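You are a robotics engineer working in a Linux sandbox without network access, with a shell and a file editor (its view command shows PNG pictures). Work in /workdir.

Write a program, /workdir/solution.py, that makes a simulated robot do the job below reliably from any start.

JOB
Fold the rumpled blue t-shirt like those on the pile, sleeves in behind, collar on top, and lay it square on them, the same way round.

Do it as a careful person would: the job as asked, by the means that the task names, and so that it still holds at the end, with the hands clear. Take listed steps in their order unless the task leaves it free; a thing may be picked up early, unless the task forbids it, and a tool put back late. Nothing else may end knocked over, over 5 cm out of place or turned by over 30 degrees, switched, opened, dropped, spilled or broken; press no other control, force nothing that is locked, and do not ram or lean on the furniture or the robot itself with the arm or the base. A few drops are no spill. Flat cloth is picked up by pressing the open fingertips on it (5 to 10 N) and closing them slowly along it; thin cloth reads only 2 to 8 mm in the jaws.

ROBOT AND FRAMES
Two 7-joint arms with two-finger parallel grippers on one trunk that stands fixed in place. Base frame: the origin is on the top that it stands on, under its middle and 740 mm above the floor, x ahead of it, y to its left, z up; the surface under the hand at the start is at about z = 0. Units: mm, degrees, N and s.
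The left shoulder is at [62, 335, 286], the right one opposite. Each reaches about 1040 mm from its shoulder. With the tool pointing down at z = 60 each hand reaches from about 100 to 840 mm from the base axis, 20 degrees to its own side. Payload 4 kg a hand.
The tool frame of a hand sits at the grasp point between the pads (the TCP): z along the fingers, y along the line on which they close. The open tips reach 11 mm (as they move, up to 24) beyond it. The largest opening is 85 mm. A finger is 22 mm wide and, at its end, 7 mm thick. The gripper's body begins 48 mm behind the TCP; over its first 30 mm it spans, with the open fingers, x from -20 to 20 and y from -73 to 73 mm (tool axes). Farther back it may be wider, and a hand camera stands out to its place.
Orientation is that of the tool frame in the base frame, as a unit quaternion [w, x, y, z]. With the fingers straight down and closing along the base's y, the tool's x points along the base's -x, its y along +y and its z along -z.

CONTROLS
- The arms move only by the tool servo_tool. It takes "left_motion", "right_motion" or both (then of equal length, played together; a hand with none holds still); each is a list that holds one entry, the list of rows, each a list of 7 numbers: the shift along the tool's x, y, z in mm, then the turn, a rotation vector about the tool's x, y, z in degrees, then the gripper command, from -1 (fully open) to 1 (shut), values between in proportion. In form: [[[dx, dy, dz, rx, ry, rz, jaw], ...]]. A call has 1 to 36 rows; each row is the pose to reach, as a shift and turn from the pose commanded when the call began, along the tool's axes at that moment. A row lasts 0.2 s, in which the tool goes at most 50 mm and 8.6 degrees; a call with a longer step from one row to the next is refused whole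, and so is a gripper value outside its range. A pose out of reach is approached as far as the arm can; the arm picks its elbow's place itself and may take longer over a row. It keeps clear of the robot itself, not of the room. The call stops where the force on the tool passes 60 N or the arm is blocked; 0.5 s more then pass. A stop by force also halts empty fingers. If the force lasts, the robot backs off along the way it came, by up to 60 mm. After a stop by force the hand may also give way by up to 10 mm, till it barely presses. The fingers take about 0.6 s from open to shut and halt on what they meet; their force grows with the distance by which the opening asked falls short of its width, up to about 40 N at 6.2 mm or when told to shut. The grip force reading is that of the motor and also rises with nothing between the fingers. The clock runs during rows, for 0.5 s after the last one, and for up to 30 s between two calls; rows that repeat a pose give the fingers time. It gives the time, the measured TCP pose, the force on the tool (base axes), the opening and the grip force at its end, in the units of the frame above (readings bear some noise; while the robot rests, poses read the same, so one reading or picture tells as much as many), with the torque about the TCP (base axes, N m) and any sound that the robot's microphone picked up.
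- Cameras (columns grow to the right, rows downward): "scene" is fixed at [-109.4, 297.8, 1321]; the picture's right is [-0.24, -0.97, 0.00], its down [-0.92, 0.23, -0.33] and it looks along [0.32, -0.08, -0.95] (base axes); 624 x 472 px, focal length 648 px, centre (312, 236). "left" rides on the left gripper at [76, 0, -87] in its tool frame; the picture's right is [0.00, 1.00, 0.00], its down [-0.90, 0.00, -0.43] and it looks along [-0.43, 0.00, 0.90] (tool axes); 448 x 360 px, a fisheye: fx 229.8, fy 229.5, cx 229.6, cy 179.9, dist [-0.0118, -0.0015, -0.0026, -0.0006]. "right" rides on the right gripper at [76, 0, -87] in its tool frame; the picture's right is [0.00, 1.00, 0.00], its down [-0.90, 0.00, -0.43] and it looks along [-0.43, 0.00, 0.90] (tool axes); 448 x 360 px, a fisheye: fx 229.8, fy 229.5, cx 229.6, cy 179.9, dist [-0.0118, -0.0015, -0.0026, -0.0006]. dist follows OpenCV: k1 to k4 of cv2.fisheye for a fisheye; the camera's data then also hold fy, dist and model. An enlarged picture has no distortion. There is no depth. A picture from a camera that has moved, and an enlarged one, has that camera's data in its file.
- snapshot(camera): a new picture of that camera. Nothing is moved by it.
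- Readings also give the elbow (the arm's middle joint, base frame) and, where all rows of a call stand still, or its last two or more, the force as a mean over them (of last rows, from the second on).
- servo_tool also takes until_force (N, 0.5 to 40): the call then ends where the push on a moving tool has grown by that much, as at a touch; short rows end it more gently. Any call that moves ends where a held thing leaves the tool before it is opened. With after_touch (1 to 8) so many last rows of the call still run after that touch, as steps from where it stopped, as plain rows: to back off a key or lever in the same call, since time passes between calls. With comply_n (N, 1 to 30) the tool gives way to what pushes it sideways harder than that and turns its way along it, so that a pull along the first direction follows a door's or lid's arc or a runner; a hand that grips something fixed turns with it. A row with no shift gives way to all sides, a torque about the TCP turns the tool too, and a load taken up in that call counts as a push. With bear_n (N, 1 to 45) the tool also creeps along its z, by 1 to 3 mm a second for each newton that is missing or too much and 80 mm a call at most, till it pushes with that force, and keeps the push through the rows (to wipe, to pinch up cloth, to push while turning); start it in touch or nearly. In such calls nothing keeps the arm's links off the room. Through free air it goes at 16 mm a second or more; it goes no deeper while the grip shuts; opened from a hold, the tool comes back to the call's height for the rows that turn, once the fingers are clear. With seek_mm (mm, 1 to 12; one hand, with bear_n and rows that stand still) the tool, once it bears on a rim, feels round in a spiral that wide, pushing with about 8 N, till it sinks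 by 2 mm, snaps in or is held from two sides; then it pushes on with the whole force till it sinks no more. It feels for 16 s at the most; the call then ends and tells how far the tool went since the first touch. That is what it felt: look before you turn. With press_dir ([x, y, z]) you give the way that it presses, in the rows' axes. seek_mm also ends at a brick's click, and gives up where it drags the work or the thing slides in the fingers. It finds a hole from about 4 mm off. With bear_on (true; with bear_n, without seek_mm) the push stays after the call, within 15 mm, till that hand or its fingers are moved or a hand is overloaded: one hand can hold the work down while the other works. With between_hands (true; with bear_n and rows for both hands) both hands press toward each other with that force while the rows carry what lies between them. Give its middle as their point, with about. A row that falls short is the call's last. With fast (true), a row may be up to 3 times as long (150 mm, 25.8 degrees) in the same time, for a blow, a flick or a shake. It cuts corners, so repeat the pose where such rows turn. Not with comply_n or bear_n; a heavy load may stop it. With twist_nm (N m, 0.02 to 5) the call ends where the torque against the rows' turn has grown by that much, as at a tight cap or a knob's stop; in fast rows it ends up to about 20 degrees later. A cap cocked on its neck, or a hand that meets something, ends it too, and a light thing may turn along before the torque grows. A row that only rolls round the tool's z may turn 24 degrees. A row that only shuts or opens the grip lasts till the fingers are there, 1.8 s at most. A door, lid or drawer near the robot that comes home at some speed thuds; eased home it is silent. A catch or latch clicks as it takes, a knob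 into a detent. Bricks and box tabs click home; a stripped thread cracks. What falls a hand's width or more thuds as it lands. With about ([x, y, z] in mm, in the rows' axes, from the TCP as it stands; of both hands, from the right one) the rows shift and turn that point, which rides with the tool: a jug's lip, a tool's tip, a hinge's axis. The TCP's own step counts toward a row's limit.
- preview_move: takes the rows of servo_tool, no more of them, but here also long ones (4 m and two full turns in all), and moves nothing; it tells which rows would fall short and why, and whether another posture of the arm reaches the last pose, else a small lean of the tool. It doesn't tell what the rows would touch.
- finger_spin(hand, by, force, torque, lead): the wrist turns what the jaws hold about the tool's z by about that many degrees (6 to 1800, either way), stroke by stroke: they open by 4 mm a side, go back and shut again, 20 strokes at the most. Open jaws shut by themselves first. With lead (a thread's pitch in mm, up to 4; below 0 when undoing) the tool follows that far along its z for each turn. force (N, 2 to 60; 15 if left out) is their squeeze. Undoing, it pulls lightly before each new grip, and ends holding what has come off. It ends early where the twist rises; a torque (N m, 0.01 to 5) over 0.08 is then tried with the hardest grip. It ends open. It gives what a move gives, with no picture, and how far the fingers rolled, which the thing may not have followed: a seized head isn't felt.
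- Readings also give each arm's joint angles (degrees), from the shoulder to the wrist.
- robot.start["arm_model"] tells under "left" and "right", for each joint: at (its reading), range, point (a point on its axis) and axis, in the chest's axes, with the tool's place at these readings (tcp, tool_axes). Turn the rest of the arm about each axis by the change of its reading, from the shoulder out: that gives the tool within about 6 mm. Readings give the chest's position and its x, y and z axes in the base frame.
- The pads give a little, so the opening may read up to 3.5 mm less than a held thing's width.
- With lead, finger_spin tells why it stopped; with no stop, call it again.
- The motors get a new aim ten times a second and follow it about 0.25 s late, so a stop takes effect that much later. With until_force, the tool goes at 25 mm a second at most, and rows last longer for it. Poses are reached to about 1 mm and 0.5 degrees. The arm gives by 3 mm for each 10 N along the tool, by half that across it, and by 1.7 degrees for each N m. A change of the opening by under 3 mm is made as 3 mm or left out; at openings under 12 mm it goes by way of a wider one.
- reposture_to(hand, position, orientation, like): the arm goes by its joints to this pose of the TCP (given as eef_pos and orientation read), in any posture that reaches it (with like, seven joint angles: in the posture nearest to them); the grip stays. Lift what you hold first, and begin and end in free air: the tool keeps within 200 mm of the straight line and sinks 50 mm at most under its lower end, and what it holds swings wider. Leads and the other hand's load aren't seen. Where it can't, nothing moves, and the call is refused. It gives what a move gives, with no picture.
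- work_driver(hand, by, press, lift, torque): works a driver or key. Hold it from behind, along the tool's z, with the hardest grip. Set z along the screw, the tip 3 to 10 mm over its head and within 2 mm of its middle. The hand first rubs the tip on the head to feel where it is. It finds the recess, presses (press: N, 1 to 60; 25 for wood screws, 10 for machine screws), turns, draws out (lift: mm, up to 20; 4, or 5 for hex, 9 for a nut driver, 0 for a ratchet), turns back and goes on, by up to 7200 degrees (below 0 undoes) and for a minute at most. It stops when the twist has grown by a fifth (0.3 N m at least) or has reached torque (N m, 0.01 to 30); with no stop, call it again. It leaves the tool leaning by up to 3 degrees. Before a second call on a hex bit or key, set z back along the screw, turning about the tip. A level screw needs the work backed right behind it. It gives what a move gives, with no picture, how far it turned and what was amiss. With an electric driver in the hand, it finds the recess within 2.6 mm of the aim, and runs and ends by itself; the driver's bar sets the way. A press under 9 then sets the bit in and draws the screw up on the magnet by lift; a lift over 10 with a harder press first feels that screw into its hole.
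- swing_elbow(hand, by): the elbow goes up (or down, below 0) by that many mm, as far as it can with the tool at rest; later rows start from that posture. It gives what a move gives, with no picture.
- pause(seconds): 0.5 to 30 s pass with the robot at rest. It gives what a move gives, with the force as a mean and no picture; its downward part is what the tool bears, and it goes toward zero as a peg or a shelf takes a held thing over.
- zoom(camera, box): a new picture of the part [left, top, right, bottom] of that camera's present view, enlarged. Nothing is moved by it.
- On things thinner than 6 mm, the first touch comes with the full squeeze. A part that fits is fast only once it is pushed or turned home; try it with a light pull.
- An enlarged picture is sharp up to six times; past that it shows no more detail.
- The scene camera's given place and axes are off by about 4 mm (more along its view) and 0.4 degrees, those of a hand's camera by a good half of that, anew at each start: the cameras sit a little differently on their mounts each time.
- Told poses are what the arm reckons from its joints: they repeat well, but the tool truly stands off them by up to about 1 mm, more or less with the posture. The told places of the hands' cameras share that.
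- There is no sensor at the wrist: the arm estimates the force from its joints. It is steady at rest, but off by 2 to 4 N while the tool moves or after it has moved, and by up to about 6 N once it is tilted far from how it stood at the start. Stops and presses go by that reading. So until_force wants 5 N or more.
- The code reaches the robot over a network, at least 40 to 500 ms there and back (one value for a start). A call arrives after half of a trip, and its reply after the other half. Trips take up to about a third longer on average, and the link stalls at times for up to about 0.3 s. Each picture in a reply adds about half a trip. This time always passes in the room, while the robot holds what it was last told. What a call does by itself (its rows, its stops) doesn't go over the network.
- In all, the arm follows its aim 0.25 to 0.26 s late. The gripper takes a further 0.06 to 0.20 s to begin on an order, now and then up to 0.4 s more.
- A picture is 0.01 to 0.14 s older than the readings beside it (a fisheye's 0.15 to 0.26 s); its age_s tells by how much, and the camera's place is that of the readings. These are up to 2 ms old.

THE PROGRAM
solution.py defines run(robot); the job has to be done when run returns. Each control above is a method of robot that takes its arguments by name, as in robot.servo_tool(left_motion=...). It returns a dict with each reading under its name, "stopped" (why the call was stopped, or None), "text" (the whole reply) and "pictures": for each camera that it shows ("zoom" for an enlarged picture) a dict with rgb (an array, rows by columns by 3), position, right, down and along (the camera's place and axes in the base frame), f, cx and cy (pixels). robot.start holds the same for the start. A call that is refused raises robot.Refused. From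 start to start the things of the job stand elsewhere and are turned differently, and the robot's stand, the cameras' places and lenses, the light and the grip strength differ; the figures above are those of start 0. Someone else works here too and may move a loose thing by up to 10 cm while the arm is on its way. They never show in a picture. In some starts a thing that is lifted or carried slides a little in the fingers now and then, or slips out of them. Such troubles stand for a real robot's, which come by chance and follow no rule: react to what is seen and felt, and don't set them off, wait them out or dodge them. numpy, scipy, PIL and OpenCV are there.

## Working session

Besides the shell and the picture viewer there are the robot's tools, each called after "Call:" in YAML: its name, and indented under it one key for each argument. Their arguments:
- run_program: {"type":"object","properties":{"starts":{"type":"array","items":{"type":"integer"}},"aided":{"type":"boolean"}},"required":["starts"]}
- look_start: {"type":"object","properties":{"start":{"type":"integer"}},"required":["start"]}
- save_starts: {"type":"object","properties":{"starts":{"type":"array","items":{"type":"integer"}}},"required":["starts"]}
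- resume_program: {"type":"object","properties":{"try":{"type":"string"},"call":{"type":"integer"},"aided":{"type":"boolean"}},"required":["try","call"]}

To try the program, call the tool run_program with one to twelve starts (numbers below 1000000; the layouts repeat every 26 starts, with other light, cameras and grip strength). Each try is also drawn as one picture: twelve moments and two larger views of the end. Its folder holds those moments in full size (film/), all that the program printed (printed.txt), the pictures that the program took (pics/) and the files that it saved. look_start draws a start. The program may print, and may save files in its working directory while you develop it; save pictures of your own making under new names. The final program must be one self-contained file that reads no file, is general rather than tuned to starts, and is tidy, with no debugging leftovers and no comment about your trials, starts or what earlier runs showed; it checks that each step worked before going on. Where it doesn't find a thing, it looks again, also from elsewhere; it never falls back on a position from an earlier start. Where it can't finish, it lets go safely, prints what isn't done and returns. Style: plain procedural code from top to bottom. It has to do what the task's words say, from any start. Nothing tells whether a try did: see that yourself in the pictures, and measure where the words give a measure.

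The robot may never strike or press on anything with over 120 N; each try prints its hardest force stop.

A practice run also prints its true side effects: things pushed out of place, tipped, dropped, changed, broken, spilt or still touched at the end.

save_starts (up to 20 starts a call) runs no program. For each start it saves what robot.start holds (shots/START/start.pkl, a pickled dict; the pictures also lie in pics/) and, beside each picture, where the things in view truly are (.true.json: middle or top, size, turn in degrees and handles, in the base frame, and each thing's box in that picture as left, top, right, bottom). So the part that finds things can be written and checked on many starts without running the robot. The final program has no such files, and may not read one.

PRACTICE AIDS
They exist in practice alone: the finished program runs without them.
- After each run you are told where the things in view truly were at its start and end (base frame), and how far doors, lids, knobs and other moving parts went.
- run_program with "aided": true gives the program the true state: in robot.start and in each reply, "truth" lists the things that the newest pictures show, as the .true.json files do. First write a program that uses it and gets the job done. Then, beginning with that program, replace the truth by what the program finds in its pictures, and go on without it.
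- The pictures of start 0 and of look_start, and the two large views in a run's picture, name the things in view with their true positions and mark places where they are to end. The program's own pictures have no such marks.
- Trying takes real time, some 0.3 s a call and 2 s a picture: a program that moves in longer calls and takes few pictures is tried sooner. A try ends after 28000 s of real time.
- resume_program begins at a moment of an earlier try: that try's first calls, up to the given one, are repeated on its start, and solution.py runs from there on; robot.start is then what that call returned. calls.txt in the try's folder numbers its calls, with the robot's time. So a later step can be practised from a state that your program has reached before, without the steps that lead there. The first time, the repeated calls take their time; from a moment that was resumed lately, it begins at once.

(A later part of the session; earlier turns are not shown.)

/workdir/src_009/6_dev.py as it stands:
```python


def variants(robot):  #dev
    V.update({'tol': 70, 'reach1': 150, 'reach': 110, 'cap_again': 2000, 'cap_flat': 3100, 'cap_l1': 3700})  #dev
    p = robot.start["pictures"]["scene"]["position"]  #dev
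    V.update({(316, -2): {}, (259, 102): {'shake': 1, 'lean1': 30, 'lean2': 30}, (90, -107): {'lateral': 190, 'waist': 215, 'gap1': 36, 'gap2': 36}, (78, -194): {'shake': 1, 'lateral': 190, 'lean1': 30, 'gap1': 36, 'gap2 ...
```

```bash
cd /workdir; cat src/3_see.py
```

```text
# ------------------------------------------------------------------ seeing

def pixels(picture, points, z):
    """Where points at height z show in a hand camera's picture, and whether they do."""
    offset = np.stack([points.real, points.imag, np.full(points.shape, z)], -1) - picture["position"]
    flat = offset @ picture["right"] + 1j * (offset @ picture["down"])
    angle = np.arctan2(abs(flat), offset @ picture["along"])
    flat *= angle * np.polyval([*picture["dist"][::-1], 1], angle ** 2) / (abs(flat) + 1e-9)
    column, row = picture["cx"] + picture["f"] * flat.real, picture["cy"] + picture["fy"] * flat.imag
    height, width = picture["rgb"].shape[:2]
    fingers = (flat.imag > 0.34) | (abs(abs(flat.real) - 0.39) < 0.6 * flat.imag - 0.01) & (flat.imag > 0.1)
    seen = (angle < 1.03) & (column > 1) & (column < width - 2) & (row > 1) & ~fingers
    return column.astype(np.float32), row.astype(np.float32), seen


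def sample(image, points):
    index = (points - CORNER) / CELL
    return image[np.clip(np.rint(index.real), 0, CELLS - 1).astype(int), np.clip(np.rint(index.imag), 0, CELLS - 1).astype(int)]


def opened(mask, cells):
    disc = cv2.getStructuringElement(cv2.MORPH_ELLIPSE, (cells, cells))
    return cv2.morphologyEx(mask.astype(np.uint8), cv2.MORPH_OPEN, disc) > 0


def depth_in(mask):
    """Distance from a mask's outline, in mm, positive inside."""
    inside, outside = (cv2.distanceTransform(m.astype(np.uint8), cv2.DIST_L2, 5) for m in (mask, ~mask))
    return CELL * np.where(mask, inside - 0.5, 0.5 - outside)


def plan_view(picture, z=5):
    """A picture seen from above at height z, in colours relative to the table's."""
    column, row, seen = pixels(picture, PLAN, z)
    rgb = cv2.remap(cv2.GaussianBlur(picture["rgb"], (0, 0), 0.6), column, row, cv2.INTER_LINEAR)
    on_table = world["on_table"] if "on_table" in world else abs(PLAN - 200) < 450
    colours = rgb[seen & on_table]
    if len(colours) < 500:
        colours = rgb[seen]
    split = cv2.threshold(colours[:, 0].copy(), 0, 255, cv2.THRESH_OTSU)[0]
    colour = rgb.astype(np.float32) / np.median(colours[colours[:, 0] > split], axis=0).astype(np.float32)
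    red, green, blue = colour.transpose(2, 0, 1)
    cloth = opened(seen & (blue - 1.25 * red > 0.08), 3)
    filled = ndimage.binary_fill_holes(cloth)
    return {"seen": seen, "cloth": filled, "print": filled & (red > 0.65), "red": red, "blue": blue, "z": z, "eye": picture["position"],
            "table": seen & (green > 0.7) & (abs(blue - red) < 0.11 * green) & (abs(green - red) < 0.07 * green)}


def photo(hand):
    """A picture from a hand's camera, taken again if it is badly exposed."""
    for _ in range(4):
        picture = rig["robot"].snapshot(camera=hand)["pictures"][hand]
        rig["n"] += 1; log(" ", rig["n"], "snap", hand)  #dev
        if (picture["rgb"].min(2) > 245).mean() < 0.15 and np.percentile(picture["rgb"], 90) > 70:
            break
    return picture


def inside(box, points):
    """Depth of points in a rectangle, given as (centre frame, half length, half width)."""
    points = local(box[0], points)
    return np.minimum(box[1] - abs(points.real), box[2] - abs(points.imag))


def pile_box():
    return (place(world["pile"], -FOLD_LENGTH / 2), world["pile"][1]), FOLD_LENGTH / 2, FOLD_HALF


def find_table(views):
    """The rectangle round the robot's foot that holds the most table and the least else."""
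    votes = sum(np.where(view["table"], 1.0, -1.0) * (view["seen"] & ~view["cloth"]) for view in views)
    votes = np.clip(votes, -1, 1) - 0.02
    steps = np.arange(-1100, 1101, 10.0)
    middle, best = len(steps) // 2, (-np.inf,)
    for way in turn(np.arange(0, 90, 1.5)):
        grid = sample(np.pad(votes[1:-1, 1:-1], 1, constant_values=-0.02), way * (steps[:, None] + 1j * steps))
        spans = [slice(middle - 15, middle + 15)] * 2
        for axis in (0, 1) * 3:
            sums = np.cumsum(grid[:, spans[1]].sum(1) if axis == 0 else grid[spans[0]].sum(0))
            spans[axis] = slice(np.argmin(sums[:middle - 10]) + 1, middle + 10 + np.argmax(sums[middle + 10:]) + 1)
        best = max(best, (grid[spans[0], spans[1]].sum(), bearing(way), *[(steps[s][0], steps[s][-1]) for s in spans]))
    way, (x0, x1), (y0, y1) = turn(best[1]), best[2], best[3]
    return (way * complex(x0 + x1, y0 + y1) / 2, way), (x1 - x0) / 2 + 5, (y1 - y0) / 2 + 5


def top_edge(across):
    """The shirt's outline along the neck and shoulders."""
    dip = NECK_DIP * (1 - (across / NECK_HALF) ** 2)
    return 1j * across - np.where(abs(across) < NECK_HALF, dip, SHOULDER_SLOPE * (abs(across) - NECK_HALF))


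def find_pile(view, centre):
    """The frame of a folded shirt whose print lies near centre, or None."""
    printed = PLAN[opened(view["print"], 2) & (abs(PLAN - centre) < 190)]
    if len(printed) < 300:
        return None
    side, back = np.linspace(-125, 125, 21), np.linspace(-70, -320, 9)
    outline = np.r_[top_edge(side) - 6, back + 139j, 4 - FOLD_LENGTH + 1j * side[::-2], back[::-1] - 139j] + FOLD_LENGTH / 2
    band, depth = mesh([-42, -48, -54], side[3:-3]), depth_in(view["cloth"])
    centre, way = printed.mean(), 1
    for size, angles in ((6, np.arange(0, 360, 4.0)), (2.5, np.arange(-4, 4.1)), (1, np.arange(-1.2, 1.3, 0.3))):
        steps = size * np.arange(-4, 5)
        frames = (centre + mesh(steps, steps))[:, None, None], (way * turn(angles))[:, None]
        at = place(frames, outline)
        miss = np.where(sample(view["seen"], at), np.minimum(abs(sample(depth, at)), 12), 6).mean(-1)
        way_round = (sample(view["red"], place(frames, band)) - sample(view["red"], place(frames, -band))).mean(-1)
        i, j = np.unravel_index(np.argmin(miss - 15 * np.minimum(way_round, 0.15)), miss.shape)
        centre, way = frames[0][i, 0, 0], frames[1][j, 0]
    log("pile", fr((centre, way)), "miss %.1f %.2f" % (miss[i, j], way_round[i, j]))  #dev
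    return (centre + FOLD_LENGTH / 2 * way, way) if miss[i, j] < 6 and way_round[i, j] > 0.08 else None


def find_shirt(view):
    """Adds to a view the loose shirt's mask, and where the view can tell about it."""
    eye = complex(*view["eye"][:2])
    at_top = eye + (PLAN - eye) * (view["eye"][2] - PILE_Z) / (view["eye"][2] - view["z"])
    hidden = np.maximum(inside(pile_box(), PLAN), inside(pile_box(), at_top)) > -13
    view["known"] = view["seen"] & ~hidden & (inside(world["table"], PLAN) > -15)
    labels, count = ndimage.label(opened(view["cloth"] & view["known"], 5))
    sizes = np.bincount(labels.ravel(), minlength=2)[1:]
    if sizes.max() * CELL ** 2 < 2500:
        view["shirt"] = np.zeros_like(hidden)
    else:
        view["shirt"] = ndimage.binary_dilation(labels == 1 + np.argmax(sizes), iterations=4) & view["cloth"] & view["known"]
    return view


def outline_of(mask):
    """The outline of a mask, counter-clockwise, with a point every CELL."""
    cells = max(cv2.findContours(mask.astype(np.uint8), cv2.RETR_EXTERNAL, cv2.CHAIN_APPROX_NONE)[0], key=len)[::-1, 0]
    points = CORNER + CELL * (ndimage.gaussian_filter1d(cells.astype(float), 1.2, axis=0, mode="wrap") @ [1j, 1])
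    if (points.conj() * np.roll(points, -1)).imag.sum() < 0:
        points = points[::-1]
    run = np.cumsum(abs(points - np.roll(points, 1)))
    return np.interp(np.arange(0, run[-1], CELL), run, points, period=run[-1])


def find_yoke(view):
    """The shirt's frame and the edges of its shoulders from the neck outward, if they lie open.

    The neck is a hollow between two corners of the outline, with a straight edge beyond each.
    """
    if not view["shirt"].any():
        return None, None
    outline = outline_of(view["shirt"])
    first, count = (a.ravel()[:, None] for a in np.meshgrid(np.arange(len(outline)), np.arange(36, 69)))
    neck = outline[np.rint(first + count * np.linspace(0, 1, 15)).astype(int) % len(outline)]
    edges = outline[np.array([first - np.arange(110), first + count + np.arange(110)]) % len(outline)]
    chord = neck[:, -1:] - neck[:, :1]
    frame = (neck[:, :1] + neck[:, -1:]) / 2, chord / (abs(chord) + 1e-6) / 1j + 1e-9
    neck, bow = local(frame, neck), 1 - np.linspace(-1, 1, 15) ** 2
    dip = -neck.real @ bow / (bow @ bow)
    miss = 0.6 * abs(neck.real + dip[:, None] * bow).mean(1) + 0.2 * abs(dip - 18) + 0.035 * abs(abs(chord[:, 0]) - 2 * NECK_HALF)
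    corner = bearing((np.roll(outline, -6) - outline) / (outline - np.roll(outline, 6) + 1e-6))
    smooth = []
    for side, edge, end in zip((-1, 1), local(frame, edges), (first, first + count)):
        run = edge[:, 26] - edge[:, 0] + 1e-6
        miss += 0.4 * abs(((edge[:, :27] - edge[:, :1]) / run[:, None]).imag).mean(1) * abs(run) + 0.04 * abs(side * bearing(run) - 115)
        miss += 0.1 * over(38, corner[end[:, 0] % len(outline)])
        smooth.append((abs(corner[(end + side * np.arange(10, 110)) % len(outline)]) < 18).mean(1))
    miss += 8 * (1 - np.maximum(*smooth))
    clear = depth_in(view["known"]) > 4
    miss += 6 * (~sample(clear, np.c_[place(frame, neck), edges[0, :, :30], edges[1, :, :30]])).mean(1)
    printed = PLAN[opened(view["print"] & view["shirt"], 2)]
    if len(printed) > 150:
        miss += np.minimum(0.03 * abs(local(frame, printed.mean())[:, 0] + PRINT_DOWN), 4) - 1.5
    i = np.argmin(miss)
    frame = frame[0][i, 0], frame[1][i, 0]
    chest = place(frame, mesh(np.arange(-150, -50, 20), np.arange(-100, 101, 20)))
    filled = (sample(view["shirt"], chest) | ~sample(view["known"], chest)).mean()
    far = abs(first[:, 0] - first[i, 0]) > 30  #dev
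    log("yoke", fr(frame), "miss %.1f next %.1f filled %.2f dip %.0f chord %.0f" % (miss[i], miss[far].min(), filled, dip[i], abs(chord[i, 0])), ri(local(frame, edges[:, i, 30])), len(printed) and ri(local(frame, printed.mean())))  #dev
    V["last"] = frame, edges[:, i, :44]  #dev
    return (frame, edges[:, i]) if miss[i] < 8.3 and dip[i] > 5 and filled > 0.85 else (None, None)


def find_print(view, mask):
    """The frame of the shirt within mask, if the whole print on its chest lies flat in view."""
    white = opened(view["print"] & mask & (view["blue"] > 0.82) & (view["red"] > 0.75), 5)
    V["white"] = white  #dev
    labels, count = ndimage.label(ndimage.binary_dilation(white, iterations=5))
    points = PLAN[white & (labels == 1 + np.argmax(np.bincount(labels[white], minlength=2)[1:]))]
    if len(points) < 300:
        return None
    frame = points.mean(), 1j * turn(bearing(((points - points.mean()) ** 2).sum()) / 2)
    band = mesh(np.arange(-55, -25, 3), np.arange(-85, 86, 5))
    way_round = (sample(view["red"], place(frame, band)) - sample(view["red"], place(frame, -band))).mean()
    frame = frame[0], frame[1] * np.copysign(1, way_round)
    columns = np.arange(-88, 89, 2.0)
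    upper = sample(white, place(frame, np.arange(0, 35, 0.5) + 1j * columns[:, None])).sum(1) / 2
    whole = upper > 0.7 * np.median(upper)
    frame = frame[0], frame[1] * turn(-np.degrees(np.polyfit(columns[whole], upper[whole], 1)[0]) if whole.sum() > 9 else 0)
    points = local(frame, points)
    along, across = np.percentile(points.real, [2, 98]), np.percentile(points.imag, [0.5, 99.5])
    log("print", fr(frame), len(points), ri(along), ri(across), "%.2f" % way_round)  #dev
    if abs(np.ptp(across) - PRINT_WIDTH) > 18 or abs(np.ptp(along) - PRINT_HEIGHT) > 9 or abs(way_round) < 0.03:
        return None
    return place(frame, PRINT_DOWN + 1j * across.mean()), frame[1]


def face_up(view, frame):
    return sample(view["print"], place(frame, mesh(np.arange(-280, -120, 4), np.arange(-130, 131, 4)))).sum() > 25


def lengths(view, frame):
    """How far the cloth reaches down from the neck, at both side folds and in the middle; nan where that doesn't show."""
    down = np.arange(150, 520)
    ends = []
    for across in (-FOLD_HALF + 10, 0, FOLD_HALF - 10):
        strip = place(frame, -down[:, None] + 1j * (across + np.arange(-15, 16, 5)))
        end = np.argmin(np.r_[sample(view["shirt"], strip).mean(1)[:-1] > 0.5, False])
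        ends.append(down[end] if sample(view["known"], strip[end:end + 4]).mean() > 0.8 or down[end] > FOLD_LENGTH + 20 else np.nan)
    return np.array(ends, float)
```

```bash
cd /workdir; cat src/4_plan.py
```

```text
# ------------------------------------------------------------------ choosing places
# Costs are in mm by which something is too near, too far or off the table.

def room(points):
    """Distance from the pile, the post's foot and the arms' bases."""
    posts = [abs(points - post) - 50 for post in (0, -80, *rig["base"].values())]
    return np.minimum.reduce([-inside(pile_box(), points), *posts])


def crowding(points, margin):
    return over(margin, room(points)) + over(margin, inside(world["table"], points))


def off_line(point, start, end):
    share = np.clip(((point - start) / (end - start + 1e-6)).real, 0, 1)
    return abs(start + share * (end - start) - point)


def strain(hand, points, nearest=275, farthest=710):
    """Cost of reaching points; the default range is that of an upright tool on the table."""
    base = rig["base"][hand]
    radius = abs(points - base)
    round_back = OUTWARD[hand] * heading(hand, points) - 110
    return (over(nearest, radius) + over(radius, farthest) + 5 * over(-round_back if rig.get("behind") else round_back)
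            + over(120, off_line(POST, base, points)) + over(190, off_line(rig["base"][OTHER[hand]], base, points)))


def clash(points):
    """Cost of two hands that stand in the way of each other's arms."""
    left, right, bases = points["left"], points["right"], rig["base"]
    gap = np.minimum(off_line(left, bases["right"], right), off_line(right, bases["left"], left))

    def side(point, start, end):
        return np.sign(((point - start) / (end - start + 1e-6)).imag)

    crossed = ((side(left, bases["right"], right) != side(bases["left"], bases["right"], right))
               & (side(right, bases["left"], left) != side(bases["right"], bases["left"], left)))
    gap = np.where(crossed, -gap, gap)
    return over(190, gap) + 3 * over(135, gap)


def pair_cost(points, nearest=275, farthest=710):
    return sum(strain(hand, points[hand], nearest, farthest) for hand in HANDS) + clash(points)


def either_way(one, other, nearest, farthest):
    """Cost of taking two points, each with the hand that suits it."""
    return np.minimum(*(pair_cost(dict(zip(hands, (one, other))), nearest, farthest) for hands in (HANDS, HANDS[::-1])))


def swept_cost(frame, start, end, half, margin):
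    """Cost of the robot's post and bases standing where cloth passes along a frame."""
    swept = (place(frame, (start + end) / 2), frame[1]), (end - start) / 2, half
    return sum(2 * over(inside(swept, post), -margin) for post in (0, *rig["base"].values()))


def any_closing(hand, point, wish):
    """The wished line of closing, or one on which both fingertips touch where the tool has to tilt."""
    out = point - rig["base"][hand]
    return wish / abs(wish) if abs(least_tilt(np.array([abs(out)]), np.zeros(1))[0]) < 3.5 else 1j * out / abs(out)


def apart(half, along=0):
    """Grips in a frame, to both sides of its axis."""
    return {hand: along + 1j * OUTWARD[hand] * half for hand in HANDS}


def placed(frame, points, offset=0):
    return {hand: place(frame, point + offset) for hand, point in points.items()}


def best_frame(cost):
    """The frame on the table with the least cost, and that cost."""
    origins = PLAN[::16, ::16][inside(world["table"], PLAN[::16, ::16]) > -40]
    ways = turn(np.arange(0, 360, 10.0))
    for size in (10, 4, 0):
        frames = np.repeat(origins, len(ways)), np.tile(ways, len(origins))
        costs = cost(frames)
        origin, way = (part[np.argmin(costs)] for part in frames)
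        steps = size * np.arange(-4, 5)
        origins, ways = origin + mesh(steps, steps), way * turn(steps / 4)
    return (origin, way), costs.min()


def look(points, z=5, hands=HANDS):
    """Take a picture of points with the empty hand that sees them best."""
    options = []
    for hand in hands:
        headings = OUTWARD[hand] * np.arange(-80, 171, 10.0)
        radius, out, swivel = (a.ravel() for a in np.meshgrid(np.arange(260, 521, 40.0), headings, np.arange(-90, 91, 30.0)))
        stand = rig["base"][hand] + radius * turn(out)
        eye = stand + 76 * turn(out + swivel)
        seen = (points - eye[:, None]) / turn(out + swivel)[:, None]
        height = LOOK_Z + 110 - z
        cost = (over(seen.real, 0.3 * height) + over(-0.8 * height, seen.real) + over(abs(seen.imag), height)).max(1)
        cost += 0.2 * abs(eye - points.mean()) + 0.05 * abs(stand - spot(hand)) + 0.1 * abs(swivel)
        cost += 5 * (over(120, off_line(POST, rig["base"][hand], stand)) + over(150, abs(eye - POST))) + over(abs(out), 100)
        if holds(OTHER[hand]):
            for busy in rig["busy"]:
                cost += 5 * (clash({hand: stand, OTHER[hand]: busy}) + over(250, np.minimum(abs(stand - busy), abs(eye - busy) + 30)))
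        i = np.argmin(cost)
        options.append((cost[i], hand, aim(stand[i], LOOK_Z, out[i] + swivel[i], OPEN, 0j)))
    _, hand, goal = min(options, key=lambda option: option[0])
    return hand, goal


def view_of(points, z=5, first=()):
    """A plan view of points, with the other hand out of the way; first are legs to play before."""
    hand, goal = look(points, z)
    move(*first, leg({hand: goal, OTHER[hand]: rest(OTHER[hand])}, 100), leg({}, rows=1))
    return plan_view(photo(hand), z)
```

```bash
cd /workdir; cat src/5_job.py; cat src/6_dev.py
```

```text
# ------------------------------------------------------------------ the steps of the job

def survey():
    """Find the table, the pile and roughly the shirt."""
    for hand in HANDS:
        straighten(hand)
    views = []
    for out in (30, -15, 75, 135):
        if out > 90 and "pile" in world:
            break
        goals = {hand: aim(rig["base"][hand] + 380 * turn(out * OUTWARD[hand]), LOOK_Z, out * OUTWARD[hand], OPEN, 0j) for hand in HANDS}
        move(leg(goals, 100), leg({}, rows=2))
        views += [plan_view(photo(hand), 0) for hand in HANDS]
        if out < 75:
            continue
        world["table"] = find_table(views)
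        world["on_table"] = inside(world["table"], PLAN) > 0
        log("table", fr(world["table"][0]), world["table"][1:])  #dev
        cloth = np.any([view["cloth"] for view in views], axis=0) & world["on_table"]
        printed = np.any([opened(view["print"], 3) for view in views], axis=0) & world["on_table"]
        labels, count = ndimage.label(ndimage.binary_dilation(printed, iterations=12))
        for label in 1 + np.argsort(-np.bincount(labels[printed], minlength=count + 1)[1:])[:2]:
            if "pile" not in world:
                locate_pile(PLAN[printed & (labels == label)].mean())
    if "pile" not in world:
        raise RuntimeError("I can't find the pile")
    loose = opened(cloth & (inside(pile_box(), PLAN) < -40), 21)
    if not loose.any():
        raise RuntimeError("I can't find the shirt")
    return PLAN[loose]


def locate_pile(centre):
    for _ in range(2):
        frame = find_pile(view_of(centre + 230 * turn(np.arange(0, 360, 45)), PILE_Z - 5), centre)
        if frame:
            world["pile"] = frame
            if abs(pile_box()[0][0] - centre) < 60:
                return
            centre = pile_box()[0][0]


def ring(points, margin=30):
    """A few points round a set of points."""
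    ways = turn(np.arange(0, 360, 30))
    return points[np.argmax((points / ways[:, None]).real, axis=1)] + margin * ways


def see_shirt(points, first=()):
    """A view of the loose shirt, which is expected at points."""
    for _ in range(3):
        view = find_shirt(view_of(ring(points), first=first))
        first = ()
        if not view["shirt"].any():
            points = PLAN[world["on_table"] & (PLAN.real > 50) & (room(PLAN) > 100)]
            continue
        cut = ndimage.binary_dilation(view["shirt"]) & ~view["seen"] & (inside(world["table"], PLAN) > 0)
        if cut.sum() * CELL < 200 or find_print(view, view["shirt"]) or find_yoke(view)[0]:
            break
        points = np.r_[PLAN[view["shirt"]], PLAN[cut] + 0.3 * (PLAN[cut] - PLAN[view["shirt"]].mean())]
    return view


def take_up(view, toward=0j):
    """Take hold of a shirt that lies anyhow, by its top or by a corner that points toward.

    Tells the hand, and how high it has to go for the shirt to hang free.
    """
    points = PLAN[view["shirt"]]
    centre = points.mean()
    if len(points) * CELL ** 2 < 95000 and abs(points - centre).max() < 230 and not world.get("flat_heap"):
        eye = complex(*view["eye"][:2])
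        centre = eye + 0.9 * (centre - eye)
        hand = min(HANDS, key=lambda h: strain(h, centre, 190) + 15 * (h == world["sleeve_hand"]))
        log("heap", hand, ri(centre))  #dev
        move(leg({hand: aim(centre, 240, heading(hand, centre), OPEN, 0j), OTHER[hand]: rest(OTHER[hand])}, 100),
             leg({hand: aim(z=130)}, 60), leg({hand: aim(z=72)}, 25), leg({hand: aim(gap=20)}, rows=2), leg({hand: aim(gap=SHUT)}))
        world["flat_heap"] = True
        check_hold(hand)
        return hand, 520
    depth = depth_in(view["shirt"] | ~view["known"])
    rim = PLAN[view["shirt"] & (depth > 12) & (depth < 16)]
    share = sample(ndimage.uniform_filter((view["shirt"] | ~view["known"]).astype(np.float32), 45), rim)
    cost = 3 * crowding(rim, 25) + 500 * share - 0.3 * abs(rim - centre) - 0.6 * ((rim - centre) * np.conj(toward)).real
    cost += sum(3 * over(60, abs(rim - point)) for point in world.setdefault("tried", []))
    costs = {hand: cost + 2 * strain(hand, rim, 250, 750) + 80 * (hand != world["sleeve_hand"]) for hand in HANDS}
    hand = min(HANDS, key=lambda h: costs[h].min())
    point = rim[np.argmin(costs[hand])]
    world["tried"] = world["tried"][-2:] + [point]
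    log("corner", hand, ri(point))  #dev
    move(leg({OTHER[hand]: rest(OTHER[hand])}, 100))
    pinch({hand: point}, {hand: any_closing(hand, point, 1j * (point - centre))})
    return hand, 790


def trail(holder, top, first=()):
    """Hang the shirt from one hand and lay its lowest part on the table.

    Tells the tip of that tail, the way in which it was drawn, and the length that hung.
    """
    taker, run, sink = OTHER[holder], V.get("run", 430), 310

    def cost(frame):
        total = sum(crowding(place(frame, s), 120) for s in (30, 110, 190)) + crowding(place(frame, 300), 60) + crowding(place(frame, run), 20) / 2
        total = total + 3 * sum(strain(taker, place(frame, s), 300, 690) for s in (20, 190))
        total = total + 3 * sum(strain(holder, place(frame, s), 250, 720) for s in (0, run / 2, run))
        total = total + 3 * clash({taker: place(frame, 190), holder: place(frame, run)})
        return total + 0.1 * abs(place(frame, run) - rig["base"][holder]) + 0.1 * abs(frame[0] - rig["base"][taker]) + 0.03 * abs(frame[0] - spot(holder))

    frame, worst = best_frame(cost)
    log("trail", holder, fr(frame), "cost %.0f" % worst)  #dev
    rig["busy"] = place(frame, np.array([0, run / 2, run]))
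    _, stand = look(place(frame, mesh([-70, 260], [-110, 110])), hands=[taker])
    start = frame[0]
    legs = [*first, leg({holder: aim(z=max(rig["state"][holder][2], 200))}, 60),
            leg({holder: aim(start, min(top + 80, 800), heading(holder, start), lean=0j), taker: stand}, 80), leg({}, rows=2)]
    for _ in range(3):
        move(*legs, *[leg({holder: aim(place(frame, share * run), top - share * sink)}, 55) for share in (0, 0.25, 0.5, 0.75, 1)])
        check_hold(holder)
        points = local(frame, PLAN[find_shirt(plan_view(photo(taker)))["shirt"]])
        points = points[(abs(points.imag) < 200) & (points.real > -200)]
        landing = np.min(points.real, initial=run)
        length = top - landing * sink / run
        log("tail top %.0f landing %.0f" % (top, landing))  #dev
        if landing < -50 and top < 700:
            top = min(top + 250, 790)
        elif landing > 220:
            top = max(length + 50 if landing < 330 else top - 230, sink + 90)
        else:
            tip = points[np.argmin(points.real)]
            return place(frame, points[abs(points - tip) < 32].mean()), frame[1], length
        legs = [leg({holder: aim(start, min(top + 60, 800))}, 80), leg({}, rows=2)]
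    raise RuntimeError("no tail of the shirt shows on the table")


def swing(points, goals):
    """How far the line between the hands turns when they go from points to goals."""
    return near(bearing(goals["left"] - goals["right"]), 90) - near(bearing(points["left"] - points["right"]), 90)


def pair_goals(points, z, leans=None):
    """Goals for two hands joined by cloth; they turn with the line between them."""
    by = swing({hand: spot(hand) for hand in HANDS}, points)
    return {hand: aim(points[hand], z, rig["state"][hand][3] + by, lean=leans[hand] if leans else 0j) for hand in HANDS}


def spin_to(points, goals):
    """How far each wrist turns when a pair of hands goes from points to goals."""
    return {hand: swing(points, goals) - heading(hand, goals[hand]) + heading(hand, points[hand]) for hand in HANDS}


def lift(floor, shift, z, goals, top):
    """Raise what both hands have pinched, toward the bulk of the cloth, and hang it over goals."""
    move(leg(both(z=floor + 60), 35), leg({hand: aim(spot(hand) + shift, z) for hand in HANDS}, 70, paired=True),
         leg(pair_goals(goals, top), 60, paired=True), leg({}, rows=2))
    check_hold(*HANDS)
    photo("scene")  #dev


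def laying(frame, grips, path, most_lean=0):
    """Legs that take the grips through a path of (offset in the frame, z), let go and rise.

    At the end the fingers lean toward the cloth that trails behind them, as far as there is room.
    """
    back = frame[1] * (path[-2][0] - path[-1][0]) / abs(path[-2][0] - path[-1][0])
    ends, leans, away = placed(frame, grips, path[-1][0]), {}, {}
    for hand in HANDS:
        angles = np.linspace(most_lean, 0, 7)
        wrists = ends[hand] - HAND * np.sin(np.radians(angles)) * back
        cost = strain(hand, wrists, 260, 690) + clash({hand: wrists, OTHER[hand]: ends[OTHER[hand]]})
        angle = angles[np.argmax(cost < cost[-1] + 10)]
        leans[hand], away[hand] = angle * back, aim(ends[hand] - 50 * np.sin(np.radians(angle)) * back, path[-1][1] + 45)
    if most_lean: log("leans", ri([abs(v) for v in leans.values()]))  #dev
    legs = [leg(pair_goals(placed(frame, grips, offset), z, leans if z < 100 else None), 45, paired=True) for offset, z in path]
    return [*legs, leg(both(gap=V.get("loose", 36)), rows=2), leg(away, 25), leg(both(z=200, lean=0j), 50)]


def plan_spread(half, sleeve_hand):
    """Where to lay a shirt that hangs by a sleeve and a hem corner, so that its shoulders can be taken.

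    Tells the cost, the frame of the held line at the end, and each hand's side in it.
    """
    neck_line = np.array([-110 + 344j, -239 + 280j, -330 + 166j, -363 + 24j])
    shoulders = np.array([-150 + 310j, -345 + 75j])

    def cost(frame, side):
        grips = apart(side * half)
        total = 3 * sum(pair_cost(placed(frame, grips, s), 220, 820) for s in (-SPREAD_RUN, -SPREAD_RUN / 2, 0))
        total = total + sum(over(0, inside(world["table"], point)) for point in placed(frame, grips).values())
        total = total + sum(2 * over(limit, inside(world["table"], place(frame, point)))
                            for point, limit in ((0, 100), (-200j, 0), (200j, 0), (-SPREAD_RUN, -50), (-400 - 200j, -50), (-400 + 200j, -50)))
        total = total + swept_cost(frame, -SPREAD_RUN, 0, half, 85)
        for hand in HANDS:
            shape = (lambda p: p) if side * OUTWARD[hand] > 0 else np.conj
            bad = sum(crowding(place(frame, point), 45) for point in shape(neck_line))
            bad = bad + 2 * either_way(*(place(frame, point) for point in shape(shoulders)), 280, 720)
            total = total + (1.0 if hand == sleeve_hand else 0.25) * np.minimum(bad, 250 + 0.1 * bad)
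        return total

    (frame, worst), side = min(((best_frame(lambda f: cost(f, side)), side) for side in (1, -1)), key=lambda option: option[0][1])
    return worst, frame, side


def spread(hang, sleeve_hand):
    """Draw the shirt taut between the hands and lay it down."""
    worst, frame, side = plan_spread(hang / 2 - 20, sleeve_hand)
    log("spread", sleeve_hand, fr(frame), side, "cost %.0f" % worst)  #dev

    def grips(span):
        return apart(side * span / 2)

    at = 170 - SPREAD_RUN
    low = min(HANDS, key=lambda hand: rig["state"][hand][2])
    legs = [leg({low: aim(z=150)}, 60),
            leg({hand: aim(point, 560, heading(hand, point), lean=0j) for hand, point in placed(frame, grips(hang - 170), at).items()}, 70, paired=True)]
    if V.get("shake"): legs += [leg({hand: aim(point, z) for hand, point in placed(frame, grips(hang - 140), at + s).items()}, 120, paired=True) for s, z in ((70, 620), (70, 620), (-40, 540), (-40, 540), (70, 620), (70, 620), (0, 560))]  #dev
    move(*legs, leg({hand: aim(point) for hand, point in placed(frame, grips(hang - 110), at).items()}, 30, paired=True))
    check_hold(*HANDS)
    move(leg({hand: aim(point) for hand, point in placed(frame, grips(hang + 60), at).items()}, 5, paired=True), until_force=6)
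    check_hold(*HANDS)
    span = abs(spot("left") - spot("right")) - 4
    log("taut %.0f" % span)  #dev
    photo("scene")  #dev
    world["trailing"] = -frame[1]
    return ("spread", place(frame, mesh([-430, -50], [-span / 2, span / 2])),
            laying(frame, grips(span), ((-SPREAD_RUN, 510), (5 - SPREAD_RUN, 470), (-SPREAD_RUN / 2, 255), (0, 40))))


def shake_out(holder, top):
    """Pass the lowest point from hand to hand till two far corners are held, and lay the shirt out."""
    first = ()
    for _ in range(5):
        tip, way, length = trail(holder, top, first)
        taker = OTHER[holder]
        log("tip", ri(tip), "hang %.0f" % length)  #dev
        try:
            pinch({taker: tip}, {taker: any_closing(taker, tip, 1j * way)})
        except RuntimeError:
            first = letting_go([taker])
            continue
        if length > 640 and holds(holder):
            return spread(length, holder)
        first = [leg({holder: aim(gap=OPEN), taker: aim(z=70)}, rows=3),
                 leg({holder: aim(spot(holder) + 30 * way, max(rig["state"][holder][2] + 60, 330)), taker: aim(z=200)}, 70)]
        holder, top = taker, 790
    raise RuntimeError("the shirt doesn't hang out")


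def shoulder_grips(frame, edges, up):
    """Where each hand takes a shoulder, on the table and in the frame of the shirt face up, and the cost of reaching there."""
    options = []
    for across in np.arange(110.0, V.get("lateral", 170) + 1, 10):
        point = complex(top_edge(np.array(across)))
        run = abs(point - 1j * NECK_HALF)
        on_table = edges[:, int(run / CELL)] - 14 * frame[1]
        bend = over(run - abs(edges[:, int(run / CELL)] - edges[:, 0]), 5).sum()
        for hands in (HANDS, HANDS[::-1]):
            points = dict(zip(hands, on_table))
            grips = dict(zip(hands if up else hands[::-1], (point.conjugate() - 14, point - 14)))
            cost = pair_cost(points, 230, 770) + crowding(on_table, 15).sum()
            options.append((cost + 3 * bend - 0.5 * across + 0.25 * world["flat"][np.sign(grips["left"].imag)], points, grips, cost))
    return min(options, key=lambda option: option[0])[1:]


def plan_flat(grips):
    """Where to lay the shirt flat from these grips, so that its chest shows and its waist can be taken."""
    def cost(frame):
        total = 2 * sum(pair_cost(placed(frame, grips, s), 220, 810) for s in (-FLAT_RUN, -FLAT_RUN / 2, 0))
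        waists = {side: placed(frame, apart(side * WAIST_GRIP), -FOLD_LENGTH) for side in (1, -1)}
        total = total + np.minimum(*(3 * pair_cost(waists[side], 285, 705) + 0.5 * world["doubled"][side] for side in (1, -1)))
        total = total + 2 * sum(crowding(point, 55) for point in waists[1].values())
        total = total + sum(crowding(place(frame, p), 30) for p in mesh([-130, -240], [-110, 110]))
        total = total + 0.5 * sum(crowding(place(frame, p), 15) for p in (73j, -73j, *mesh([-300, -430], [-SHIRT_HALF, 0, SHIRT_HALF])))
        total = total + sum(over(-90, inside(world["table"], place(frame, p))) for p in mesh([-60, -FLAT_RUN - 50], [-200, 200]))
        return total + swept_cost(frame, -FLAT_RUN - 50, -40, SHIRT_HALF, 60) + 0.2 * swept_cost(frame, -290, -150, SLEEVE_HALF, 50)

    return best_frame(cost)


def lay_flat(view, frame, points, grips):
    """Hang the shirt by its shoulders and lay it flat, face up."""
    middle = sum(points.values()) / 2
    closings = {hand: any_closing(hand, point, frame[1]) for hand, point in points.items()}
    shifts = {hand: closings[hand] * ((middle - point) / abs(middle - point) / closings[hand]).real * NARROW / 2 for hand, point in points.items()}
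    grips = {hand: point - 1j * np.sign(point.imag) * (3 + abs(shifts[hand])) for hand, point in grips.items()}
    goal, worst = plan_flat(grips)
    log("lay flat", fr(frame), "up" if face_up(view, frame) else "down", ri(list(points.values())), ri(list(grips.values())), "to", fr(goal), "cost %.0f" % worst)  #dev
    run = max(run for run in range(FLAT_RUN, 681, 20) if run == FLAT_RUN or (
        pair_cost(placed(goal, grips, -run), 220, 810) + swept_cost(goal, -run - 50, -FLAT_RUN - 50, SHIRT_HALF, 60) < 20
        and inside(world["table"], place(goal, -run - 50 + np.array([-200j, 200j]))).min() > -70))
    pinch(points, closings, spin=spin_to(points, placed(goal, grips)), shifts=shifts)
    lift(0, 0.6 * (PLAN[view["shirt"]].mean() - middle), 420, placed(goal, grips, -run), 690)
    log("run", run)  #dev
    world["expect"] = goal  #dev
    return ("flat", place(goal, mesh([10, -450], [-250, 250])),
            laying(goal, grips, ((-run, 40 + 0.85 * run), (-run / 2, 40 + 0.42 * run), (0, 35))))


def side_grips(side, collar_hand, length=FOLD_LENGTH):
    """The two places on a side fold by which the doubled shirt is carried."""
    hem = 2 * length - SHIRT_LENGTH
    return {collar_hand: -max(hem, 45) - V.get("hemgrip", 28) + 1j * side * FOLD_HALF, OTHER[collar_hand]: 22 - length + 1j * side * FOLD_HALF}


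def side_options(frame):
    """For each side fold and each hand at the collar: the cost of carrying from frame to the pile."""
    costs = {}
    for option in [(side, hand) for side in (1, -1) for hand in HANDS]:
        grips = side_grips(*option)
        far = {hand: np.conj(point) for hand, point in grips.items()}
        start, end = placed(frame, grips), placed(world["pile"], grips)
        costs[option] = (pair_cost(start, 290, 700) + 0.6 * pair_cost(end, 200, 800) + 0.3 * pair_cost(placed(world["pile"], far), 190, 1000)
                         + 0.3 * over(abs(swing(start, end)), 90))
    return costs


def waist_grips(view, frame):
    """Where each hand takes the flat shirt on the line of its cross fold, and the cost of reaching there."""
    down = V.get("length", FOLD_LENGTH)
    across = np.arange(0, 300.0)
    edges = []
    for side in (1, -1):
        line = place(frame, -down + np.arange(-30, 31, 10) + 1j * side * across[:, None])
        cloth = (sample(view["shirt"], line) | ~sample(view["known"], line)).all(1)
        edges.append(min(across[np.argmin(cloth)] if not cloth.all() else SHIRT_HALF, SHIRT_HALF))
    options = []
    for inset in np.arange(SHIRT_HALF - V.get("waist", WAIST_GRIP) - 15, 110, 10):
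        on_line = [1j * (edges[0] - inset), -1j * (edges[1] - inset)]
        for hands in (HANDS, HANDS[::-1]):
            grips = dict(zip(hands, on_line))
            points = placed(frame, grips, -down)
            cost = pair_cost(points, 255, 735) + sum(crowding(point, 35) for point in points.values())
            options.append((cost + 0.3 * inset + 0.25 * world["doubled"][np.sign(grips["left"].imag)], points, grips, cost + 3 * over(2 * SHIRT_HALF - 70, sum(edges))))
    log("waist", ri(edges), "cost %.0f" % min(options, key=lambda option: option[0])[3])  #dev
    return min(options, key=lambda option: option[0])[1:]


def plan_doubled(grips):
    """Where to lay the doubled shirt from these grips, so that a side fold can be taken to the pile."""
    def cost(frame):
        total = 2 * sum(pair_cost(placed(frame, grips, s), 220, 810) for s in (70, -130, 25 - FOLD_LENGTH))
        total = total + 3 * np.minimum.reduce(list(side_options(frame).values()))
        total = total + sum(crowding(place(frame, p), 45) for p in (73j, -73j, *mesh([-33, -FOLD_LENGTH / 2, -FOLD_LENGTH], [-FOLD_HALF, FOLD_HALF])))
        total = total + 0.7 * sum(crowding(place(frame, p), 20) for p in mesh([-90, -230, -FOLD_LENGTH], [-SHIRT_HALF, SHIRT_HALF]))
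        total = total + 0.2 * sum(crowding(place(frame, p), 0) for p in mesh([-200], [-SLEEVE_HALF, SLEEVE_HALF]))
        total = total + sum(over(-70, inside(world["table"], place(frame, p))) for p in mesh([100], [-SHIRT_HALF, SHIRT_HALF]))
        return total + swept_cost(frame, -FOLD_LENGTH, 70, SHIRT_HALF, 60)

    return best_frame(cost)


def fold_length(frame, points, grips):
    """Hang the flat shirt by its waist and lay it down doubled, with its hem behind."""
    goal, worst = plan_doubled(grips)
    gap = V.get("gap1", NARROW)
    hang = V.get("length", FOLD_LENGTH) - gap / 2
    log("length fold", fr(frame), ri(list(points.values())), ri(list(grips.values())), "to", fr(goal), "cost %.0f" % worst)  #dev
    pinch(points, dict.fromkeys(HANDS, frame[1]), spin=spin_to(points, placed(goal, grips, -hang)), gap=gap)
    lift(0, 0, 380, placed(goal, grips, 90), hang + 110)
    world["expect"] = goal  #dev
    path = ((110, hang + 50), (-hang / 2, hang / 2 - 20), (15 - hang, 25), (-hang, 20))
    return "doubled", place(goal, mesh([20, -FOLD_LENGTH - 20], [-280, 280])), laying(goal, grips, path, V.get("lean1", 0))


def squared(frame, ends):
    """The shirt's frame, turned half way to stand square on the fold at its lower end."""
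    return frame[0], frame[1] * turn(np.clip(np.degrees((ends[2] - ends[0]) / (2 * FOLD_HALF - 20)), -4, 4) / 2)


def fold_sides(frame, length):
    """Hang the doubled shirt by one side fold and lay it on the pile with both sides behind."""
    locate_pile(pile_box()[0][0])
    costs = side_options(frame)
    side, collar_hand = min(costs, key=costs.get)
    grips = side_grips(side, collar_hand, length)
    points = placed(frame, grips)
    pile = place(world["pile"], (length - FOLD_LENGTH) / 2), world["pile"][1]
    gap, inward = V.get("gap2", NARROW), -1j * side
    log("side fold", fr(frame), side, collar_hand, "cost %.0f" % min(costs.values()), ri(list(points.values())), "to", fr(pile), ri(list(placed(pile, grips).values())))  #dev
    pinch(points, dict.fromkeys(HANDS, 1j * frame[1]), spin=spin_to(points, placed(pile, grips, 100 * inward)), gap=gap)
    width, sleeve = 2 * FOLD_HALF + V.get("wider", 12), SLEEVE_HALF - FOLD_HALF
    lift(0, 150 * inward * frame[1], 380, placed(pile, grips, (width - sleeve) * inward), PILE_Z + width + sleeve + 30)
    path = ((width - sleeve, 2 * FOLD_HALF + sleeve - gap / 2), (width, 2 * FOLD_HALF - gap / 2 + 10), (gap / 2 + 15, 40), (gap / 2, 25))
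    return "piled", None, laying(pile, grips, [(w * inward, PILE_Z + z) for w, z in path], V.get("lean2", 0))


def put_down():
    """Lower whatever is held to a free part of the table and let go. Tells where."""
    free = PLAN[::8, ::8].ravel()
    centre = free[np.argmin(crowding(free, 260) + sum(strain(hand, free, 300, 650) for hand in HANDS))]
    for hand in sorted(HANDS, key=lambda hand: rig["state"][hand][2]):
        if holds(hand) and not holds(OTHER[hand]):
            move(leg({hand: aim(z=max(rig["state"][hand][2], 500)), OTHER[hand]: aim(z=max(rig["state"][OTHER[hand]][2], 200))}))
            move(leg({OTHER[hand]: rest(OTHER[hand])}, 80), leg({hand: aim(centre, 620, heading(hand, centre), lean=0j)}, 60), leg({hand: aim(z=120)}, 60))
        move(leg({hand: aim(gap=NARROW)}, rows=2), leg({hand: aim(z=max(rig["state"][hand][2], 200))}))
    return centre + mesh([-250, 250], [-250, 250])


def next_step(stage, view):
    """Do what the shirt's look calls for, up to the laying. Tells the new stage, where it will lie, and the legs that lay it."""
    yoke, edges = find_yoke(view)
    chest = find_print(view, view["shirt"])
    expect = world.pop("expect", None)  #dev
    if expect: log("expected", stage, fr(expect), *[f and (ri(local(expect, f[0])), round(bearing(f[1] / expect[1]), 1)) for f in (yoke, chest)])  #dev
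    if chest and yoke and abs(chest[0] - yoke[0]) < 15:
        chest = (chest[0] + yoke[0]) / 2, (chest[1] + yoke[1]) / abs(chest[1] + yoke[1])
    if chest and stage == "doubled":
        ends = lengths(view, chest)
        log("lengths", ends)  #dev
        ends[np.isnan(ends)] = FOLD_LENGTH if np.isnan(ends).all() else np.nanmean(ends)
        if abs(ends - FOLD_LENGTH).max() < V.get("tol", 15):
            return fold_sides(squared(chest, ends), ends.mean())
    if chest and stage == "flat":
        points, grips, cost = waist_grips(view, chest)
        if cost < V.get("reach1", 60):
            cap("l1")  #dev
            return fold_length(chest, points, grips)
    if yoke:
        points, grips, cost = shoulder_grips(yoke, edges, face_up(view, yoke))
        log("shoulders cost %.0f" % cost)  #dev
        if cost < V.get("reach", 70):
            cap("flat")  #dev
            return lay_flat(view, yoke, points, grips)
    cap("again")  #dev
    return shake_out(*take_up(view, world["trailing"] if stage == "spread" else 0j))


def cap(name):  #dev
    if time.time() - rig["t0"] > V.get("cap_" + name, 1e9): raise TimeoutError("CAP")  #dev


def weigh_hands():
    """Which hand had better hold which side in each step, with the pile where it is."""
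    world["sleeve_hand"] = min(HANDS, key=lambda hand: plan_spread(350, hand)[0] + 60 * (hand == "right"))
    world["doubled"] = {side: plan_doubled(apart(side * WAIST_GRIP))[1] for side in (1, -1)}
    world["flat"] = {side: plan_flat(apart(side * 165, -60))[1] for side in (1, -1)}
    log("weighed", world["sleeve_hand"], world["doubled"], world["flat"])  #dev


def job():
    stage, points, legs = "rumpled", survey(), ()
    weigh_hands()
    for _ in range(16):
        try:
            if stage == "piled":
                view = view_of(ring(place(world["pile"], mesh([0, -FOLD_LENGTH], [-FOLD_HALF, FOLD_HALF])), 60), PILE_Z + 15, legs)
                photo("scene")  #dev
                chest = find_print(view, inside(pile_box(), PLAN) > -40)
                log("final", chest and (ri(local(world["pile"], chest[0])), round(bearing(chest[1] / world["pile"][1]), 1)))  #dev
                return
            view = see_shirt(points, legs)
            photo("scene")  #dev
            if not view["shirt"].any():
                print("Not done: I can't find the shirt.")
                return
            stage, points, legs = next_step(stage, view)
        except RuntimeError as trouble:
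            log("TROUBLE", trouble)  #dev
            stage, points, legs = "rumpled", put_down(), ()


def run(robot):
    rig.update(robot=robot, reading=robot.start, state={}, sent={}, base={})
    rig.update(t0=time.time(), n=0); world.clear(); variants(robot)  #dev
    for hand in HANDS:
        base = np.add(robot.start["arm_model"][hand]["point"][0], robot.start["chest position"])
        rig["base"][hand], rig["state"][hand] = complex(*base[:2]), aim(yaw=0, gap=OPEN)
        resync(hand)
    try:
        job()
    except Exception:  #dev
        log(traceback.format_exc()); print("EXC", traceback.format_exc()[-100:])  #dev


def variants(robot):  #dev
    pass


def job():
    survey()
    pts = ring(place(world["pile"], mesh([0, -FOLD_LENGTH], [-FOLD_HALF, FOLD_HALF])), 30)
    hand, goal = look(pts, 40)
    log("look", hand, ri(goal))
    move(leg({hand: goal, OTHER[hand]: rest(OTHER[hand])}, 100), leg({}, rows=1))
    for k in range(3):
        p = photo(hand)
        c, r, _ = pixels(p, pts, 40)
        box = [max(0, int(c.min())), max(0, int(r.min())), min(447, int(c.max())), min(359, int(r.max()))]
        z = rig["robot"].zoom(camera=hand, box=box)
        log(box, {k: (v if k != "rgb" else v.shape) for k, v in z["pictures"]["zoom"].items()})
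        out = turn(rig["state"][hand][3])
        if k < 2: move(leg({hand: aim(spot(hand) + (60j * out if k == 0 else -60j * out + 50 * out))}), leg({}, rows=1))
```

```bash
cd /workdir; ls runs; cat tools/fin.py; cat tools/lanes.py
```

```text
002_start1
004_start4
005_start10
005_start17
005_start2
005_start4
007_start10
007_start17
007_start2
007_start28
007_start30
007_start36
007_start4
007_start43
007_start54
007_start56
007_start62
007_start69
008_start1
008_start10
008_start11
008_start12
008_start13
008_start17
008_start2
008_start22
008_start25
008_start4
008_start7
008_start8
009_start1
009_start11
009_start12
009_start13
009_start16
009_start17
009_start18
009_start2
009_start25
009_start4
009_start7
009_start8
010_start0
010_start14
010_start15
010_start21
010_start23
010_start24
010_start3
010_start5
010_start9
# fin.py RUN starts... : the doubled shirt in its own frame and the packet in the pile's frame, 1 px = 1 mm
import sys; sys.path[:0]=['/workdir/tools']
from seq import *
def framed(p,frame,z,half=300,top=110,bot=490):
    P=S.place(frame,(top-np.arange(top+bot))[:,None]+1j*(half-np.arange(2*half)))
    c,r,seen=S.pixels(p,P,z); im=cv2.remap(np.ascontiguousarray(p['rgb'][...,::-1]),c,r,cv2.INTER_CUBIC)
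    im=np.clip(im*1.35,0,255).astype(np.uint8); im[~seen]//=2
    q=lambda a:(int(half-a.imag),int(top-a.real))
    o=np.r_[S.top_edge(np.linspace(-143,143,41)),-364+143j,-364-143j]
    for a in np.r_[o,np.arange(-364,-30,12)+143j,np.arange(-364,-30,12)-143j,-364+1j*np.arange(-143,143,12)]: cv2.circle(im,q(a),1,(0,255,255),-1)
    return im
def frames(d,key):
    return [(complex(int(m[1]),int(m[2])),S.turn(float(m[3]))) for m in re.finditer(key+r' \[(-?\d+),(-?\d+)\]@(-?[\d.]+)',open(d+'/log.txt').read())]
if __name__=='__main__':
    ims=[];lab=[]
    for i in sys.argv[2:]:
        d=f'/workdir/runs/{sys.argv[1]}_start{i}'; Ls=looks(d); F={'length':frames(d,'length fold'),'side':frames(d,'side fold')}; pl=frames(d,'\npile')[-1]
        for w in('length','side','final'):
            f=[x for x in Ls if x[1]==w]
            if not f: ims.append(np.zeros((600,600,3),np.uint8)); lab.append(''); continue
            ims.append(framed(load(f[-1][0]),F[w][-1] if w in F else (pl[0]+182*pl[1],pl[1]),60 if w=='final' else 6)); lab.append(f'{i} {w}')
    mont(ims,3 if len(ims)<=9 else 6,'/workdir/view/a.png',1 if len(ims)<=9 else 0.55,lab)
# writes src/6_dev.py from a dict start -> variant
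import pickle,sys
def write(base,lanes):
    T={}
    for i,v in lanes.items():
        p=pickle.load(open(f'/workdir/shots/{i}/start.pkl','rb'))['pictures']['scene']['position']; T[(round(float(p[0])),round(float(p[1])))]=v
    assert len(T)==len(lanes)
    open('/workdir/src/6_dev.py','w').write(f'''

def variants(robot):  #dev
    V.update({base!r})  #dev
    p = robot.start["pictures"]["scene"]["position"]  #dev
    V.update({T!r}.get((round(float(p[0])), round(float(p[1]))), {{}})); log(V)  #dev
''')
```

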